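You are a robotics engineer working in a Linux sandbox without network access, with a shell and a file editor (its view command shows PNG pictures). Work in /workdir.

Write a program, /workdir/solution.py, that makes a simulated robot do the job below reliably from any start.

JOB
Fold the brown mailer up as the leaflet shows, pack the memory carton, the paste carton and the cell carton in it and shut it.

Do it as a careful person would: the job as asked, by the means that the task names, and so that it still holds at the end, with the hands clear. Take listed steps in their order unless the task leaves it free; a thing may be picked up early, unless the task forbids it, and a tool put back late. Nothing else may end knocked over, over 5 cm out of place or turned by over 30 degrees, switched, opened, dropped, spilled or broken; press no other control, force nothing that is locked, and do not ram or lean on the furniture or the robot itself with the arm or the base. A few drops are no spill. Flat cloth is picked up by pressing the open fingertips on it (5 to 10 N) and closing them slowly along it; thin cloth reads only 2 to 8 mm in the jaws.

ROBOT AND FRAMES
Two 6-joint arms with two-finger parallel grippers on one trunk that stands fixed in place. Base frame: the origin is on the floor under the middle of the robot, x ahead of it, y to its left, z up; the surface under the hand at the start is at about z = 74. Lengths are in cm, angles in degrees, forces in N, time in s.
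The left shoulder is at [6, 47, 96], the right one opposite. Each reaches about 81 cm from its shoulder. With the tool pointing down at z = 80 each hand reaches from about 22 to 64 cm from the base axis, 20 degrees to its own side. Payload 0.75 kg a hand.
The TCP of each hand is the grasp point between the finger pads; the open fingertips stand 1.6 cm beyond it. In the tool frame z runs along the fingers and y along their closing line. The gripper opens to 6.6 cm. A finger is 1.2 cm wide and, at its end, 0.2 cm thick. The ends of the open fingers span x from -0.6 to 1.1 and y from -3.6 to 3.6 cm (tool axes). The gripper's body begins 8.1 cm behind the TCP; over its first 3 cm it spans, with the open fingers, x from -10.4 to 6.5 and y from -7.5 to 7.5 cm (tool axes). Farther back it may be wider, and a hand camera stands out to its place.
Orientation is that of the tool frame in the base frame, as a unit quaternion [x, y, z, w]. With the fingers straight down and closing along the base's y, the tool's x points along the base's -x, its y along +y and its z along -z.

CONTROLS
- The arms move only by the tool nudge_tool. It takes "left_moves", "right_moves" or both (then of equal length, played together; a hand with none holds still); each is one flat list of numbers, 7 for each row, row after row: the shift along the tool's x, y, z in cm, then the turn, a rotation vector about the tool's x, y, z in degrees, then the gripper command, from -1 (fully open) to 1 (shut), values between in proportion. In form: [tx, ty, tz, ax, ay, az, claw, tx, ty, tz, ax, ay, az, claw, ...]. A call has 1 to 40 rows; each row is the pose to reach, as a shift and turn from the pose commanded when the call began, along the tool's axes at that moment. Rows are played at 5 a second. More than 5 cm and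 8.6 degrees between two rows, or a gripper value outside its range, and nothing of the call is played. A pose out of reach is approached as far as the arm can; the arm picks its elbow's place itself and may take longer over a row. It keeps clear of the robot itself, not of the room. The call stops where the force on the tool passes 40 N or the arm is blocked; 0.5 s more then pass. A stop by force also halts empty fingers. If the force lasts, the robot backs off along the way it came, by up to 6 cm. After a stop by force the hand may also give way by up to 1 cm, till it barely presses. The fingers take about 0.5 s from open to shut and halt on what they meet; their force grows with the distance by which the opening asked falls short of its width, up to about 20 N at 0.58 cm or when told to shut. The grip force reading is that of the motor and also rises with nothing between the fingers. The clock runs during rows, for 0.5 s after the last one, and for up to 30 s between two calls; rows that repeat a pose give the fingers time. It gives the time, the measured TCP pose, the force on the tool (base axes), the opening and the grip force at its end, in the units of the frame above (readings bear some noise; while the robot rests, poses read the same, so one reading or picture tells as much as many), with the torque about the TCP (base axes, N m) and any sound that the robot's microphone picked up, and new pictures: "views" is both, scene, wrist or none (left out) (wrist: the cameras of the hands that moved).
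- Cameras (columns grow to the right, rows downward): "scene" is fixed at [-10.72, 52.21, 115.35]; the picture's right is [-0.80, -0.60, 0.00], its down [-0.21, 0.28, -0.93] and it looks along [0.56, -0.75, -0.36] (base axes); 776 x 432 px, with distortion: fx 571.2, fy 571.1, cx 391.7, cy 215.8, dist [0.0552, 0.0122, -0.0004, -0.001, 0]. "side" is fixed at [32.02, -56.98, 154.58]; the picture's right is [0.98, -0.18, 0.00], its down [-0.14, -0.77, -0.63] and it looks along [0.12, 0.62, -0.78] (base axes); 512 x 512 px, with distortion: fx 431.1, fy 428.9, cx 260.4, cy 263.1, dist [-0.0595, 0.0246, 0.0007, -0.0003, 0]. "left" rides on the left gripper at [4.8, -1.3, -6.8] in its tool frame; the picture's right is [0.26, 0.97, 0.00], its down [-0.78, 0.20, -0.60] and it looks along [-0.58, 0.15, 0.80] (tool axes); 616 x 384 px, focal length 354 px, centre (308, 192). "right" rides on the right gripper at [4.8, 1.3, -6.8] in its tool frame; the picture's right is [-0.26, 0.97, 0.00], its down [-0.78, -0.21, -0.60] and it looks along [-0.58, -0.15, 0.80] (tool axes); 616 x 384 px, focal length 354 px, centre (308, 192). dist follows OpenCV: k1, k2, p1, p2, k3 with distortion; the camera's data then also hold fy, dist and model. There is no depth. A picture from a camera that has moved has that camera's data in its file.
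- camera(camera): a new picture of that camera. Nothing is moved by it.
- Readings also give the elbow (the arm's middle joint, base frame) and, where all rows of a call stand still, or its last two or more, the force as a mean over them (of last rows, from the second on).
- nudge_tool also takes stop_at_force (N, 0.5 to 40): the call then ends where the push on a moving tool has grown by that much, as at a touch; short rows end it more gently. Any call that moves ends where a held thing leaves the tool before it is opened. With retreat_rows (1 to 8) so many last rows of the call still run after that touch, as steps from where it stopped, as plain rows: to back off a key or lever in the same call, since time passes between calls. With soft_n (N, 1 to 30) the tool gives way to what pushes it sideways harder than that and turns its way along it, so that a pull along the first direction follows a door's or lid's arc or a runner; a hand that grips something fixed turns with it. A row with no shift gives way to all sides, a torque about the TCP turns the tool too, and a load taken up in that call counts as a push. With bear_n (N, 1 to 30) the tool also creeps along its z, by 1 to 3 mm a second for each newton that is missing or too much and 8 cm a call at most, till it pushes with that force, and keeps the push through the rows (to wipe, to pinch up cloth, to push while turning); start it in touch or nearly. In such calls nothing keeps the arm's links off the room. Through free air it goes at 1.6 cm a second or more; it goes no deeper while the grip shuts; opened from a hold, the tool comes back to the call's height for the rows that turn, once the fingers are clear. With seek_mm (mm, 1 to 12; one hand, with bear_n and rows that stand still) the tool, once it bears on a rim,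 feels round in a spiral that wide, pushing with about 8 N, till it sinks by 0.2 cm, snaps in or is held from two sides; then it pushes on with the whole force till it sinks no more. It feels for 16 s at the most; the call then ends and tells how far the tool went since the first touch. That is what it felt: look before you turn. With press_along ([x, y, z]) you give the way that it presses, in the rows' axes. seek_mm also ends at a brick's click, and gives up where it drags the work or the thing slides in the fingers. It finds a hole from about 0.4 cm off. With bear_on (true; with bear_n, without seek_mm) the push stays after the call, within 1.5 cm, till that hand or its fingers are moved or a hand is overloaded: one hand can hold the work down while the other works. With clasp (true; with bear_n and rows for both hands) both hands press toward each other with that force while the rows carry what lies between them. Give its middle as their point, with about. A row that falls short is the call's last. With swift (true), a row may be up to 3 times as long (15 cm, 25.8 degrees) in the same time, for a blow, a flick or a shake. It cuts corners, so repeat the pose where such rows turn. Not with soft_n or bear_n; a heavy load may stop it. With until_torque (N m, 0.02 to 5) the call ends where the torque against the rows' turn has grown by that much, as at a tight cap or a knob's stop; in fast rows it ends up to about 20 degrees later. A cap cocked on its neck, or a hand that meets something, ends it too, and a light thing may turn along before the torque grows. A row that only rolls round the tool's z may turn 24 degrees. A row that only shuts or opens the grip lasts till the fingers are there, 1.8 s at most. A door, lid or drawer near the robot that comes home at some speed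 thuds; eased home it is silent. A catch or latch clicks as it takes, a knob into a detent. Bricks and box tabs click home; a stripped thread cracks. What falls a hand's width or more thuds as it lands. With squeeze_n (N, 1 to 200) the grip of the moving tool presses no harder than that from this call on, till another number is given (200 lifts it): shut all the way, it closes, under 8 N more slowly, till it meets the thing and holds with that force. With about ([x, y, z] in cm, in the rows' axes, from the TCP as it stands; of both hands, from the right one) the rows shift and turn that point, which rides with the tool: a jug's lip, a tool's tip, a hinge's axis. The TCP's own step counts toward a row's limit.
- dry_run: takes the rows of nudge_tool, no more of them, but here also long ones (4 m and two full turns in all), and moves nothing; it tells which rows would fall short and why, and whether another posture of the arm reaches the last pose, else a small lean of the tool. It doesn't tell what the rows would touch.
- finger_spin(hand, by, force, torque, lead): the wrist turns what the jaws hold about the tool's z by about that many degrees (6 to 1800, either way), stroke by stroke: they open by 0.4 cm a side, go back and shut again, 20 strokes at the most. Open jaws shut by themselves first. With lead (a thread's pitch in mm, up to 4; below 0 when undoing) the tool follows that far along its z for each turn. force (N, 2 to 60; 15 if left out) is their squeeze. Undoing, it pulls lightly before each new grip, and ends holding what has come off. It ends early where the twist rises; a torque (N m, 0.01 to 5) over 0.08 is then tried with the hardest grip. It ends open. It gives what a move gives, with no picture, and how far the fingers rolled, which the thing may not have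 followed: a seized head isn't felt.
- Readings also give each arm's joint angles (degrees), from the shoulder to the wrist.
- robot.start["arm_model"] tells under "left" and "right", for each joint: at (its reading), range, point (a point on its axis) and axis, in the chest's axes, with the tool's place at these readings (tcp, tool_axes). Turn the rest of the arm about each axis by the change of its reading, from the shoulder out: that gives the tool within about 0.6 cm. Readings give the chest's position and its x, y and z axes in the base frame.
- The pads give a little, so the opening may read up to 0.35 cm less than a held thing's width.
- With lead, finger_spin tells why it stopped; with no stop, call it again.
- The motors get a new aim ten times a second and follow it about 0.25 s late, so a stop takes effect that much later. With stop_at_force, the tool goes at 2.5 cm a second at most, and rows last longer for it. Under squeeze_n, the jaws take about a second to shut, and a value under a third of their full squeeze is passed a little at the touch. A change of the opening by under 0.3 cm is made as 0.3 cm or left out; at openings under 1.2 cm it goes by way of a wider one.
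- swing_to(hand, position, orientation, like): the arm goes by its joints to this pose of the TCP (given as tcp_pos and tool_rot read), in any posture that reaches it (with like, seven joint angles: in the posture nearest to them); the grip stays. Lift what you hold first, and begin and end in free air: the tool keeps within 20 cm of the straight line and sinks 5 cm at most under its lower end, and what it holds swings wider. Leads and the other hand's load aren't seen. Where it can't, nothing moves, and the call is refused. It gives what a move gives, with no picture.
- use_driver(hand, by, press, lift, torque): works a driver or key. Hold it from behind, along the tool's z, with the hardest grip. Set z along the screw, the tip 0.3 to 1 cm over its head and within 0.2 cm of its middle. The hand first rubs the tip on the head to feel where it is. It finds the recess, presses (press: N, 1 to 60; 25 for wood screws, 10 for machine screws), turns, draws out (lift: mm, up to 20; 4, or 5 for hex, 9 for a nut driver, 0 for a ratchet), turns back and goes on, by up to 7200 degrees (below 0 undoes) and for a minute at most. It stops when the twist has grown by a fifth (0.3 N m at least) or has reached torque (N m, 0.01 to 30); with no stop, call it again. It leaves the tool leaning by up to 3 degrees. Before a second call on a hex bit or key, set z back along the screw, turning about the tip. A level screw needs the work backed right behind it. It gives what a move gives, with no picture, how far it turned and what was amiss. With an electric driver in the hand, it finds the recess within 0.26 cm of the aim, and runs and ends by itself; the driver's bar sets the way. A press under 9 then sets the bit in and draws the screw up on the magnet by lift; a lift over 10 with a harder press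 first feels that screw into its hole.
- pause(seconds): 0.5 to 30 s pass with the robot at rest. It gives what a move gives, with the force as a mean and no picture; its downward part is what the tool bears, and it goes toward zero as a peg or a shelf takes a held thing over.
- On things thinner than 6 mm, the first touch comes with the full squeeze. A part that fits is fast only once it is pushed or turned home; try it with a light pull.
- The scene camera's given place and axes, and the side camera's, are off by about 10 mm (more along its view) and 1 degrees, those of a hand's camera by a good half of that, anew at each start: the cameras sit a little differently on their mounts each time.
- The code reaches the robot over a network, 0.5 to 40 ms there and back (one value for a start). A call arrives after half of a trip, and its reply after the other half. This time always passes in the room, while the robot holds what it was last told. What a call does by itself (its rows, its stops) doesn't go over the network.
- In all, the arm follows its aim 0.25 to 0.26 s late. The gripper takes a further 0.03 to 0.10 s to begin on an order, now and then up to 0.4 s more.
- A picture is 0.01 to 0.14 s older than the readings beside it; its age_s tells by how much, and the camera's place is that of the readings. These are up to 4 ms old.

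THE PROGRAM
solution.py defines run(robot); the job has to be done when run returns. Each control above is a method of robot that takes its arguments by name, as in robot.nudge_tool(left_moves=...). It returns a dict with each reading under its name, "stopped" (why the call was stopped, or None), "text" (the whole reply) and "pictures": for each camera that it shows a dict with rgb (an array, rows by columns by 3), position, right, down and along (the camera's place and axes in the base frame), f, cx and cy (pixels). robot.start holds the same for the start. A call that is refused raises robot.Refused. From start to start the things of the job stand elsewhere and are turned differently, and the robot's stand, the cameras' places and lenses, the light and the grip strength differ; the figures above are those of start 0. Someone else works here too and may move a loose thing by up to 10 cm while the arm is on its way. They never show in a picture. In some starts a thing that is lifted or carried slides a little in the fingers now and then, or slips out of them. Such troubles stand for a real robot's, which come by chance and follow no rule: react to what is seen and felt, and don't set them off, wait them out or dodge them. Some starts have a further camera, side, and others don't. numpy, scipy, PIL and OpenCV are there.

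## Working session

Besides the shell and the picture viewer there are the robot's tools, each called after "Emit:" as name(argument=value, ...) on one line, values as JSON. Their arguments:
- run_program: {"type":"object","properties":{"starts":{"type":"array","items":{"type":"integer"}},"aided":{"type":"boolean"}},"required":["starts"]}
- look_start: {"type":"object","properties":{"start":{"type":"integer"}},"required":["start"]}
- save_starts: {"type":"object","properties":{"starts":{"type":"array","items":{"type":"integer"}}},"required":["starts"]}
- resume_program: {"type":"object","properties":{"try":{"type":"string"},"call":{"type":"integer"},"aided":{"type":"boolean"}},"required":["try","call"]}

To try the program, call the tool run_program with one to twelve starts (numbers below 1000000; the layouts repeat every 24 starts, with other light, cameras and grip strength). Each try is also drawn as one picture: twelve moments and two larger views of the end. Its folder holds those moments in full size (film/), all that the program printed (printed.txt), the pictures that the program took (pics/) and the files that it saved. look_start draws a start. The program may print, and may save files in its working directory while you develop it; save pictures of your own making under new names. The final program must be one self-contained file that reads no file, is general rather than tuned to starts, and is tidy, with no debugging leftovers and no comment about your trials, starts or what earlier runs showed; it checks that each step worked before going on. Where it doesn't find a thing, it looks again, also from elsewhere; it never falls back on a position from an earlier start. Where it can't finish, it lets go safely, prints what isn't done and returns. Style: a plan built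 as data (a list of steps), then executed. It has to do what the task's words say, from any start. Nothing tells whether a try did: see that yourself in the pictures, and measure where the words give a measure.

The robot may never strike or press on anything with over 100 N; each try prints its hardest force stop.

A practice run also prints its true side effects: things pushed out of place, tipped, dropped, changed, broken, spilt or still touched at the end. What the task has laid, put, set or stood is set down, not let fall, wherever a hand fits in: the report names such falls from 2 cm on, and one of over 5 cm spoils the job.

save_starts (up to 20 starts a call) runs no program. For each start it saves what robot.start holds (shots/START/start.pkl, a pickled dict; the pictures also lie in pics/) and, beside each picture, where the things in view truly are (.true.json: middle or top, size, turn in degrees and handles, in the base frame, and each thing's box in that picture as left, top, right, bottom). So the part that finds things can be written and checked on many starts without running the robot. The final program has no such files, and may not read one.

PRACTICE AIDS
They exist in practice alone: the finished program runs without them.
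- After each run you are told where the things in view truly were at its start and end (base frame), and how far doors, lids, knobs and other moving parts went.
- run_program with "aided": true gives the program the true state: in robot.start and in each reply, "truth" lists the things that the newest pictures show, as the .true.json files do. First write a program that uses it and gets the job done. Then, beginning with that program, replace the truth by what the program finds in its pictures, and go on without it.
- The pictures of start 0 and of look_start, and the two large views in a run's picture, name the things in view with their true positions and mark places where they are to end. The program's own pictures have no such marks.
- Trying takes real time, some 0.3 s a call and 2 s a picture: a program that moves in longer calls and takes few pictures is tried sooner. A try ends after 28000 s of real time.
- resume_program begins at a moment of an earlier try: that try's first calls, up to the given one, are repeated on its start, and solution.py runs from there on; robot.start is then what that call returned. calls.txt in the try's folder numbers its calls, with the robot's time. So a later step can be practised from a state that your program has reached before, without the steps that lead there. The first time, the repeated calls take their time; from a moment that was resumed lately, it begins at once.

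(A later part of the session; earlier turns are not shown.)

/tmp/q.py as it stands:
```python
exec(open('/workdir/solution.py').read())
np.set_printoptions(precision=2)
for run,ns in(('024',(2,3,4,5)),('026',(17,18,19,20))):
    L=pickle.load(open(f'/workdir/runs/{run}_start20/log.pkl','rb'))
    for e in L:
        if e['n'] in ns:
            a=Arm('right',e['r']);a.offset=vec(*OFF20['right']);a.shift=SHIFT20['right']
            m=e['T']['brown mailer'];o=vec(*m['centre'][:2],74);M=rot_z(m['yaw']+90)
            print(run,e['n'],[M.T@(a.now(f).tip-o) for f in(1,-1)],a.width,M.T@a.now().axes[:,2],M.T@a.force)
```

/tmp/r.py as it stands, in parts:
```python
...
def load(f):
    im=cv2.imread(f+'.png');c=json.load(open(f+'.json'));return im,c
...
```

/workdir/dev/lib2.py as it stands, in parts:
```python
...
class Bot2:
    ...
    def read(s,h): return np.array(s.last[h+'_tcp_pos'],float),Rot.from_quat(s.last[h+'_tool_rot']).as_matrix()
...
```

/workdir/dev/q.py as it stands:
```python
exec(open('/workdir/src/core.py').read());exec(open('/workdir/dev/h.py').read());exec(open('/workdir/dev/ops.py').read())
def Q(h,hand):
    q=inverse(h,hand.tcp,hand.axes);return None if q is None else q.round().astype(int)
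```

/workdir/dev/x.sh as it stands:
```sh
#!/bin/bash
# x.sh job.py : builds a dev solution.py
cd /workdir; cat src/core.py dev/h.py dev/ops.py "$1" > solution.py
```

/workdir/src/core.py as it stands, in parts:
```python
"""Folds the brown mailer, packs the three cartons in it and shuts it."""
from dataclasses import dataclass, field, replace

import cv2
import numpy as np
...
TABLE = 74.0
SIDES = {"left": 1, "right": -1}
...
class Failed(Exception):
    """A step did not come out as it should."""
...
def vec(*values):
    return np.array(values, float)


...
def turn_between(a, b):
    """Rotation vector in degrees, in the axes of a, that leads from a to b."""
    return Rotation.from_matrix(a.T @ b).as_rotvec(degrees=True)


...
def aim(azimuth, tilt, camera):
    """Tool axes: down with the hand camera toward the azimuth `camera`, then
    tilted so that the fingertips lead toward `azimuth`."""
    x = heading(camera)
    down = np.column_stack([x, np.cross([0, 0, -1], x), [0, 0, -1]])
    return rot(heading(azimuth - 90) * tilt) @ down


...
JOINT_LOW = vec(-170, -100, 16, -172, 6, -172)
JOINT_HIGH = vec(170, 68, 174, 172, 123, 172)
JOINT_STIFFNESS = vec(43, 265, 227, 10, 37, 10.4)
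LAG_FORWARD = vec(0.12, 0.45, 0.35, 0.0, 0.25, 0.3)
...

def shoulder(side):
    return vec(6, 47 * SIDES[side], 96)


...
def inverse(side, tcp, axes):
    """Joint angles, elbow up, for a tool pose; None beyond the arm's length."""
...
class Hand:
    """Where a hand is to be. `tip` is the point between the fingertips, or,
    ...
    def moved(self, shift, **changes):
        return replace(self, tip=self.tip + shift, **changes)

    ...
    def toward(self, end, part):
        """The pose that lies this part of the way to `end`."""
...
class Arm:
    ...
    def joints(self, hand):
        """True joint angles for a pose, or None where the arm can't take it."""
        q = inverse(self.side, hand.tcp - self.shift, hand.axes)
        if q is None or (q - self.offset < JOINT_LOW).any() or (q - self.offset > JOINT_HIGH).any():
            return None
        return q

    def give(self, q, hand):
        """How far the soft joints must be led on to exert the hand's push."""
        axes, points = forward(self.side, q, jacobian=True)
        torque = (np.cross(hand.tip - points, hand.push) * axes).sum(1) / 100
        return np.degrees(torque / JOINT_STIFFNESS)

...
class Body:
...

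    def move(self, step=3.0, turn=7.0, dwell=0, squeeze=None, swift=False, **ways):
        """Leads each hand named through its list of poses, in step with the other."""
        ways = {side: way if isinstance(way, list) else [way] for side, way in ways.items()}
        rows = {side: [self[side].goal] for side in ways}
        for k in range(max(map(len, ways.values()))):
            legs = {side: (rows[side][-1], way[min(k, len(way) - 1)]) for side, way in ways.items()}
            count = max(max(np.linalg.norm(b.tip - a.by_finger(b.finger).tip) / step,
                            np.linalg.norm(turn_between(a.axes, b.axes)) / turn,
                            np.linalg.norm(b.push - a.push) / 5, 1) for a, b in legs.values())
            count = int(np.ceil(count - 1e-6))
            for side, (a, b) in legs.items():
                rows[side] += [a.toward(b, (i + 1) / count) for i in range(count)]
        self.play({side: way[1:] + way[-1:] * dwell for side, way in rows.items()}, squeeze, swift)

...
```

Emit:
resume_program(try="039_start20", call=31, aided=true)

```text
start 20: the program ran to its end; ended at 72 s after 16 calls; force stops 0; side effects: wj mailer flap is still touched; picture: runs/041_start20/film.png
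truly, at the start (base frame, cm): brown mailer middle [34.5, -7.5, 74.1], turned -103.0 degrees; memory carton middle [42.7, 19.2, 74.8], turned -171.0 degrees; brown mailer inside top [34.9, -7.6, 74.3], turned -103.0 degrees; paste carton middle [67.5, 13.2, 74.9], turned 131.0 degrees; cell carton middle [48.7, 9.3, 74.8], turned 88.0 degrees; brown mailer back wall middle [42.6, -9.3, 74.1], turned to -0.0 degrees (shut 90.0, open 0.0); brown mailer front wall middle [26.5, -5.7, 74.1], turned to 0.0 degrees (shut 90.0, open 0.0); brown mailer right outer wall middle [31.9, -19.3, 74.1], turned to -0.0 degrees (shut 90.0, open 0.0); brown mailer right back ear middle [40.1, -19.8, 74.1], turned to 0.0 degrees (shut 90.0, open 0.0); brown mailer right front ear middle [24.2, -16.3, 74.1], turned to -0.0 degrees (shut 90.0, open 0.0); brown mailer right wall top middle [31.2, -22.7, 74.1], turned to -0.0 degrees (shut 90.0, open 0.0); brown mailer left outer wall middle [37.1, 4.2, 74.1], turned to -0.0 degrees (shut 90.0, open 0.0); brown mailer left back ear middle [44.8, 1.2, 74.1], turned to 0.0 degrees (shut 90.0, open 0.0); brown mailer left front ear middle [28.9, 4.7, 74.1], turned to -0.0 degrees (shut 90.0, open 0.0); brown mailer lid middle [50.6, -11.1, 74.1], turned to -0.0 degrees (shut 90.0, open 0.0); brown mailer right inner wall middle [30.4, -26.0, 74.1], turned to -0.0 degrees (shut 90.0, open 0.0)
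truly, at the end (base frame, cm): brown mailer middle [48.0, -12.4, 74.5], turned -56.0 degrees; memory carton middle [42.7, 19.2, 74.8], turned -171.0 degrees; brown mailer inside top [48.3, -12.1, 74.6], turned -56.0 degrees; paste carton middle [67.5, 13.2, 74.9], turned 131.0 degrees; cell carton middle [48.7, 9.3, 74.8], turned 88.0 degrees; brown mailer tuck flap middle [60.0, -4.2, 90.7], turned to 6.8 degrees (shut 90.0, open 0.0); brown mailer left front ear middle [35.2, -8.1, 75.1], turned to 0.9 degrees (shut 90.0, open 0.0); brown mailer left lid wing middle [51.5, 2.2, 83.7], turned to -0.2 degrees (shut 90.0, open 0.0); brown mailer lid middle [57.2, -6.1, 83.7], turned to 6.4 degrees (shut 90.0, open 0.0); brown mailer left wall top middle [39.3, 0.4, 74.5], turned to 0.3 degrees (shut 90.0, open 0.0); brown mailer left inner wall middle [37.4, 3.2, 74.5], turned to 0.2 degrees (shut 90.0, open 0.0); brown mailer left outer wall middle [41.2, -2.4, 74.5], turned to 0.0 degrees (shut 90.0, open 0.0); brown mailer front wall middle [41.2, -17.0, 75.1], turned to 0.9 degrees (shut 90.0, open 0.0); brown mailer back wall middle [53.7, -8.4, 76.8], turned to 59.1 degrees (shut 90.0, open 0.0); brown mailer left back ear middle [47.6, 0.4, 76.6], turned to -1.2 degrees (shut 90.0, open 0.0); brown mailer right lid wing middle [62.8, -14.3, 83.7], turned to -0.6 degrees (shut 90.0, open 0.0)
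truly, parts that move: brown mailer back wall turns from 90 (shut) to 0 (open) degrees: -0 at the start, -0 to 73.7 on the way, 59.1 at the end; brown mailer front wall turns from 90 (shut) to 0 (open) degrees: 0 at the start, 0 to 1 on the way, 0.9 at the end; brown mailer right outer wall turns from 90 (shut) to 0 (open) degrees: -0 at the start, -0.1 to -0 on the way, 0 at the end; brown mailer right back ear turns from 90 (shut) to 0 (open) degrees: 0 at the start, -3 to 0 on the way, -1.2 at the end; brown mailer right front ear turns from 90 (shut) to 0 (open) degrees: -0 at the start, -0 to 1.2 on the way, 1.2 at the end; brown mailer right wall top turns from 90 (shut) to 0 (open) degrees: -0 at the start, -0 to 1.4 on the way, 1.2 at the end; brown mailer left outer wall turns from 90 (shut) to 0 (open) degrees: -0 at the start, -0 to -0 on the way, 0 at the end; brown mailer left back ear turns from 90 (shut) to 0 (open) degrees: 0 at the start, -1.2 to 0.5 on the way, -1.2 at the end
#34 dragged M45.2,-8.3,0.0,15,t0 BW=58 L=3 RIW=18 |l [16.   2.7 16.1] e[-0.1 -0.1 -0.2] w5.0 |r [  0.1 -13.5   0.3] e[-0.  -0.6 -0.1] w0.0
#37 130 M45.1,-8.3,0.0,15,t0 BW=58 L=7 RIW=18 |l [-6.9  3.5 14.9] e[-0.4  0.  -0.4] w5.0 |r [  0.2 -13.5   0.3] e[-0.1 -0.6 -0.1] w0.0
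#40 149 M45.1,-8.3,0.0,15,t0 BW=58 L=18 RBE=-3 RIW=18 |l [-11.2   3.5  10.2] e[-0.   0.1 -0.2] w5.0 |r [  0.2 -13.5   0.3] e[-0.1 -0.6 -0.1] w0.0
#43 75 M45.1,-8.3,-0.1,15,t0 BW=74 L=6 RIW=18 |l [10.2  3.5 18.1] e[ 0.1 -0.  -0.2] w5.0 |r [  0.2 -13.5   0.3] e[-0.1 -0.7 -0.1] w0.0
FAILED out of reach
#47 fail M48.0,-12.4,0.3,34,t4 BW=59 L=6 RIW=18 TF=7 |l [14.3  3.7 16.5] e[0. 0. 0.] w0.3 |r [-8.8 15.1  5.9] e[0. 0. 0.] w3.5
```

```bash
cd /workdir
cat > /tmp/j.py <<'E'
def job(b):
    rng=np.random.default_rng(0);out=[];n=0
    while n<420:
        h=('left','right')[n%2];a=b[h];o,R0=a.read
        R=aim(rng.uniform(-100,100),rng.uniform(0,68),rng.uniform(-180,180));y=SIDES[h]*rng.uniform(-15,35);z=rng.choice([74.5,74.5,76,78,81,85])
        H=[Hand(vec(x,y,z),R,3.) for x in np.arange(42,11,-1.)]
        st=Hand(o,R0,3.);st=st.moved(st.lever)
        ok=all((lambda q:q is not None and q[4]>12 and abs(q[3])<140 and abs(q[5])<160)(a.joints(g)) for g in [st.toward(H[0],u) for u in np.linspace(0,1,12)]+H[:22])
        if not ok or (R@vec(0,7.5,0))[2]**2>(z-74-R[2,2]*9.7)**2 or z-R[2,2]*12.6-11*R[2,0]<74: continue
        n+=1;rows=[float(v) for g in H for v in(*R0.T@(g.tcp-o),*turn_between(R0,R),g.claw)]
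        try: t=b.robot.dry_run(**{h+'_moves':rows})['text']
        except b.robot.Refused as e: t='refused '+str(e)
        out.append((h,y,z,R,t))
    pickle.dump(out,open('keep.pkl','wb'));print(out[0][4][:900])
E
dev/x.sh /tmp/j.py
```

```text
(no output)
```

Emit:
run_program(starts=[20], aided=true)

```text
start 20: the program ran to its end; ended at 10 s after 420 calls; force stops 0; side effects: none; picture: runs/042_start20/film.png
truly, at the start (base frame, cm): brown mailer middle [34.5, -7.5, 74.1], turned -103.0 degrees; memory carton middle [42.7, 19.2, 74.8], turned -171.0 degrees; brown mailer inside top [34.9, -7.6, 74.3], turned -103.0 degrees; paste carton middle [67.5, 13.2, 74.9], turned 131.0 degrees; cell carton middle [48.7, 9.3, 74.8], turned 88.0 degrees; brown mailer back wall middle [42.6, -9.3, 74.1], turned to -0.0 degrees (shut 90.0, open 0.0); brown mailer front wall middle [26.5, -5.7, 74.1], turned to 0.0 degrees (shut 90.0, open 0.0); brown mailer right outer wall middle [31.9, -19.3, 74.1], turned to -0.0 degrees (shut 90.0, open 0.0); brown mailer right back ear middle [40.1, -19.8, 74.1], turned to 0.0 degrees (shut 90.0, open 0.0); brown mailer right front ear middle [24.2, -16.3, 74.1], turned to -0.0 degrees (shut 90.0, open 0.0); brown mailer right wall top middle [31.2, -22.7, 74.1], turned to -0.0 degrees (shut 90.0, open 0.0); brown mailer left outer wall middle [37.1, 4.2, 74.1], turned to -0.0 degrees (shut 90.0, open 0.0); brown mailer left back ear middle [44.8, 1.2, 74.1], turned to 0.0 degrees (shut 90.0, open 0.0); brown mailer left front ear middle [28.9, 4.7, 74.1], turned to -0.0 degrees (shut 90.0, open 0.0); brown mailer lid middle [50.6, -11.1, 74.1], turned to -0.0 degrees (shut 90.0, open 0.0);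 brown mailer right inner wall middle [30.4, -26.0, 74.1], turned to -0.0 degrees (shut 90.0, open 0.0)
truly, at the end (base frame, cm): brown mailer middle [34.5, -7.5, 74.1], turned -103.0 degrees; memory carton middle [42.7, 19.2, 74.8], turned -171.0 degrees; brown mailer inside top [34.9, -7.6, 74.3], turned -103.0 degrees; paste carton middle [67.5, 13.2, 74.9], turned 131.0 degrees; cell carton middle [48.7, 9.3, 74.8], turned 88.0 degrees; brown mailer back wall middle [42.6, -9.3, 74.1], turned to -0.0 degrees (shut 90.0, open 0.0); brown mailer front wall middle [26.5, -5.7, 74.1], turned to 0.0 degrees (shut 90.0, open 0.0); brown mailer right outer wall middle [31.9, -19.3, 74.1], turned to -0.0 degrees (shut 90.0, open 0.0); brown mailer right back ear middle [40.1, -19.8, 74.1], turned to 0.0 degrees (shut 90.0, open 0.0); brown mailer right front ear middle [24.2, -16.3, 74.1], turned to -0.0 degrees (shut 90.0, open 0.0); brown mailer right wall top middle [31.2, -22.7, 74.1], turned to -0.0 degrees (shut 90.0, open 0.0); brown mailer left outer wall middle [37.1, 4.2, 74.1], turned to -0.0 degrees (shut 90.0, open 0.0); brown mailer left back ear middle [44.8, 1.2, 74.1], turned to 0.0 degrees (shut 90.0, open 0.0); brown mailer left front ear middle [28.9, 4.7, 74.1], turned to -0.0 degrees (shut 90.0, open 0.0); brown mailer lid middle [50.6, -11.1, 74.1], turned to -0.0 degrees (shut 90.0, open 0.0); brown mailer right inner wall middle [30.4, -26.0, 74.1], turned to -0.0 degrees (shut 90.0, open 0.0)
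truly, parts that move: brown mailer back wall turns from 90 (shut) to 0 (open) degrees: -0 at the start, -0 to -0 on the way, -0 at the end; brown mailer front wall turns from 90 (shut) to 0 (open) degrees: 0 at the start, 0 to 0 on the way, 0 at the end; brown mailer right outer wall turns from 90 (shut) to 0 (open) degrees: -0 at the start, -0 to -0 on the way, -0 at the end; brown mailer right back ear turns from 90 (shut) to 0 (open) degrees: 0 at the start, 0 to 0 on the way, 0 at the end; brown mailer right front ear turns from 90 (shut) to 0 (open) degrees: -0 at the start, -0 to -0 on the way, -0 at the end; brown mailer right wall top turns from 90 (shut) to 0 (open) degrees: -0 at the start, -0 to -0 on the way, -0 at the end; brown mailer left outer wall turns from 90 (shut) to 0 (open) degrees: -0 at the start, -0 to -0 on the way, -0 at the end; brown mailer left back ear turns from 90 (shut) to 0 (open) degrees: 0 at the start, 0 to 0 on the way, 0 at the end
left hand would fall short: row 20, 21, 22, 23, 24, 25, 26, 27, 28, 29, 30, 31 (row 20: the arm would meet the robot's body; short by 0.5 cm and 0.0 degrees; no clear posture reaches the last pose from here)
```

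```bash
cd /workdir; cat > dev/keep.py <<'E'
exec(open('/workdir/dev/q.py').read())
import re
D=[]
for h,y,z,R,t in pickle.load(open('/workdir/runs/042_start20/keep.pkl','rb')):
    m=re.search(r'row (\d+): the arm would meet the robot.s body; short by ([\d.]+) cm',t)
    if m and int(m[1])>1: D.append((h,Hand(vec(43-int(m[1])+min(float(m[2]),1),y,z),R,3.)))
print(len(D))
def pts(g,p):
    # tool points (x,y,z,r)
    P=[(.3,s*1.8,1.6,p[0]) for s in(1,-1)]+[(sx*p[1],sy*p[2],p[3],p[4]) for sx in(1,-1) for sy in(1,-1)]+[(p[5],0,p[6],p[7])]+[(p[8],s*p[9],p[10],p[11]) for s in(1,-1)]+[(0,0,-19.97,p[12])]
    P=np.array(P);return g.tcp+P[:,:3]@g.axes.T,P[:,3]
def clear(g,p):
    q,r=pts(g,p);d=np.c_[q[:,0]-p[13],q[:,2]-p[14]]
    return (np.linalg.norm(np.maximum(d,0),axis=1)+np.minimum(d.max(1),0)-r).min()
p0=vec(1,2,6,-9.5,2,5,-8,2.5,-8.5,1.5,-12.5,3.5,4.5,17,83.3)
r=least_squares(lambda p:np.r_[[clear(g,p) for h,g in D],(p-p0)*.1],p0,loss='soft_l1',f_scale=.5)
np.set_printoptions(precision=2);print(r.x);e=r.fun[:len(D)];print(np.percentile(e,[0,2,10,50,90,98,100]))
for i in np.argsort(-abs(e))[:8]: print(D[i][0],D[i][1].tip,D[i][1].axes[:,2],D[i][1].axes[:,0],e[i].round(1))
E
python3 dev/keep.py
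```

```text
358
[  2.88  -0.     4.47  -7.6    3.67   4.08  -7.44   2.42  -8.9    0.73 -10.46   2.78   4.74  17.49  81.81]
[-2.04 -1.2  -0.61  0.    0.89  1.83  2.32]
right [24.5  -7.01 81.  ] [ 0.4   0.35 -0.85] [-0.25 -0.85 -0.46] 2.3
right [ 24.4  -32.75  81.  ] [ 0.24  0.43 -0.87] [0.05 0.89 0.46] 2.3
left [18.5  -0.36 81.  ] [-0.04 -0.23 -0.97] [-0.99  0.1   0.02] -2.0
left [23.5  21.06 81.  ] [ 0.32 -0.03 -0.95] [0.71 0.67 0.22] 2.0
left [24.   32.19 81.  ] [ 0.28  0.16 -0.95] [0.26 0.94 0.24] 2.0
right [23.5  -9.45 81.  ] [ 0.3   0.15 -0.94] [ 0.68 -0.73  0.1 ] 1.9
right [ 22.6  -30.86  81.  ] [ 0.49  0.01 -0.87] [ 0.85 -0.22  0.48] 1.9
left [24.    9.46 81.  ] [ 0.24  0.48 -0.85] [0.03 0.87 0.5 ] 1.9
```

```bash
cd /workdir; cat >> dev/keep.py <<'E'
T=np.array([g.tcp for h,g in D]);A=np.array([g.axes for h,g in D]);S=np.array([SIDES[h] for h,g in D])
def clear2(p):
    B=p[2:].reshape(-1,4);P=np.r_[B[:,:3],B[:,:3]*[1,-1,1]];r=np.r_[B[:,3],B[:,3]]
    q=T[:,None]+np.einsum('nij,kj->nki',A,P);d=np.stack([q[...,0]-p[0],q[...,2]-p[1]],-1)
    return (np.linalg.norm(np.maximum(d,0),axis=-1)+np.minimum(d.max(-1),0)-r).min(1)
best=None;rng=np.random.default_rng(1)
for k in range(14):
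    p0=np.r_[17.5,82,vec(.3,1.8,1,2, 2,5.5,-9,3, -2,5.5,-9,3, 4,0,-8,2.5, -9,1,-11,3, 0,0,-20,4.5, 0,0,-14,4, 0,2,-4,3)];p1=p0+rng.normal(0,1,len(p0))*(k>0)
    r=least_squares(lambda p:np.r_[clear2(p),(p-p0)*.08],p1)
    if best is None or r.cost<best.cost: best=r
print(best.x[:2],best.x[2:].reshape(-1,4));print(np.percentile(clear2(best.x),[0,2,10,50,90,98,100]))
E
python3 dev/keep.py | tail -10
```

```text
left [24.    9.46 81.  ] [ 0.24  0.48 -0.85] [0.03 0.87 0.5 ] 1.9
[16.73 82.32] [[ -0.03   0.     2.18   2.37]
 [  0.03   3.57  -4.63   3.92]
 [ -0.01   5.16  -8.57   3.6 ]
 [  5.44   1.36  -8.03   1.5 ]
 [ -9.97   1.05 -11.13   2.34]
 [ -0.58  -0.   -18.44   4.81]
 [  0.16  -0.17 -14.01   4.24]
 [  0.16   3.47  -0.16   2.14]]
[-1.06 -0.74 -0.37  0.03  0.36  0.48  1.52]
```

```bash
cd /workdir; python3 - <<'E'
s=open('src/core.py').read()
s=s.replace('''

def shoulder(side):''','''
# Balls (x, y, z, radius) about the TCP that have to stay off the robot's base,
# the base's front edge (x, z), and the gripper's corners that may meet the table.
HAND_BALLS = np.array([[x, y * s, z, r] for s in (1, -1) for x, y, z, r in (
    (0, 0, 2.2, 2.4), (0, 3.6, -4.6, 3.9), (0, 5.2, -8.6, 3.6), (5.4, 1.4, -8, 1.5),
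    (-10, 1, -11.1, 2.3), (-0.6, 0, -18.4, 4.8), (0, 0, -14, 4.2), (0.2, 3.5, -0.2, 2.1))])
BASE_EDGE = vec(16.7, 82.3)
HAND_CORNERS = np.array([[x, y * s, z] for s in (1, -1) for x, y, z in (
    (2, 7.5, -8.1), (-2, 7.5, -8.1), (6.3, 2.5, -7.5), (-11, 3, -11))])


def shoulder(side):''')
s=s.replace('''    def give(self, q, hand):''','''    def ease(self, hands):
        """How well the arm can follow these poses: below 0 not at all, 1 with room to spare."""
        worst, last = 1.0, None
        for hand in hands:
            q = inverse(self.side, hand.tcp - self.shift, hand.axes)
            if q is None:
                return -9.0
            q, tcp = q - self.offset, hand.tcp
            gap = (tcp + HAND_BALLS[:, :3] @ hand.axes.T)[:, ::2] - BASE_EDGE
            base = np.linalg.norm(np.maximum(gap, 0), axis=1) + np.minimum(gap.max(1), 0)
            table = tcp[2] + (HAND_CORNERS @ hand.axes[2]).min() - TABLE
            worst = min(worst, *(np.minimum(q - JOINT_LOW, JOINT_HIGH - q) / JOINT_ROOM),
                        ((base - HAND_BALLS[:, 3]).min() - 0.5) / 2, (table - 0.5) / 1.5)
            if last is not None and np.abs(q - last).max() > 150:
                return -9.0
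            last = q
        return worst

    def give(self, q, hand):''')
s=s.replace('''JOINT_STIFFNESS =''','''JOINT_ROOM = vec(20, 6, 14, 50, 14, 25)
JOINT_STIFFNESS =''')
s=s.replace('''    def move(self, step''','''    def choose(self, side, poses, *choices):
        """The first values among the choices with which `poses` comes easily to the arm."""
        best = (-np.inf, None)
        for ranks in product(*(range(len(values)) for values in choices)):
            values = [options[rank] for options, rank in zip(choices, ranks)]
            if 1 - 0.04 * sum(ranks) > best[0]:
                ease = self[side].ease(poses(*values))
                if ease > 0 and ease - 0.04 * sum(ranks) > best[0]:
                    best = (ease - 0.04 * sum(ranks), values)
        if best[1] is None:
            raise Failed(f"the {side} arm can't reach {poses(*values)[0].tip.round(1)}")
        return best[1]

    def move(self, step''')
s=s.replace("from dataclasses import dataclass, field, replace\n","from dataclasses import dataclass, field, replace\nfrom itertools import product\n")
open('src/core.py','w').write(s)
E
```

```text
(no output)
```

```bash
cd /workdir; ls; wc -l src/* dev/*.py
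```

```text
dev
pics
runs
shots
solution.py
src
start0
  371 src/core.py
   34 dev/cal.py
   31 dev/exp_pinch.py
   29 dev/fake.py
   29 dev/fake2.py
   54 dev/finger.py
   56 dev/flat.py
   55 dev/h.py
   29 dev/keep.py
   17 dev/kin.py
   37 dev/lib0.py
   91 dev/lib1.py
   80 dev/lib2.py
   25 dev/maps.py
   17 dev/mont.py
   96 dev/ops.py
   84 dev/ops_old.py
    3 dev/q.py
 1138 total
```

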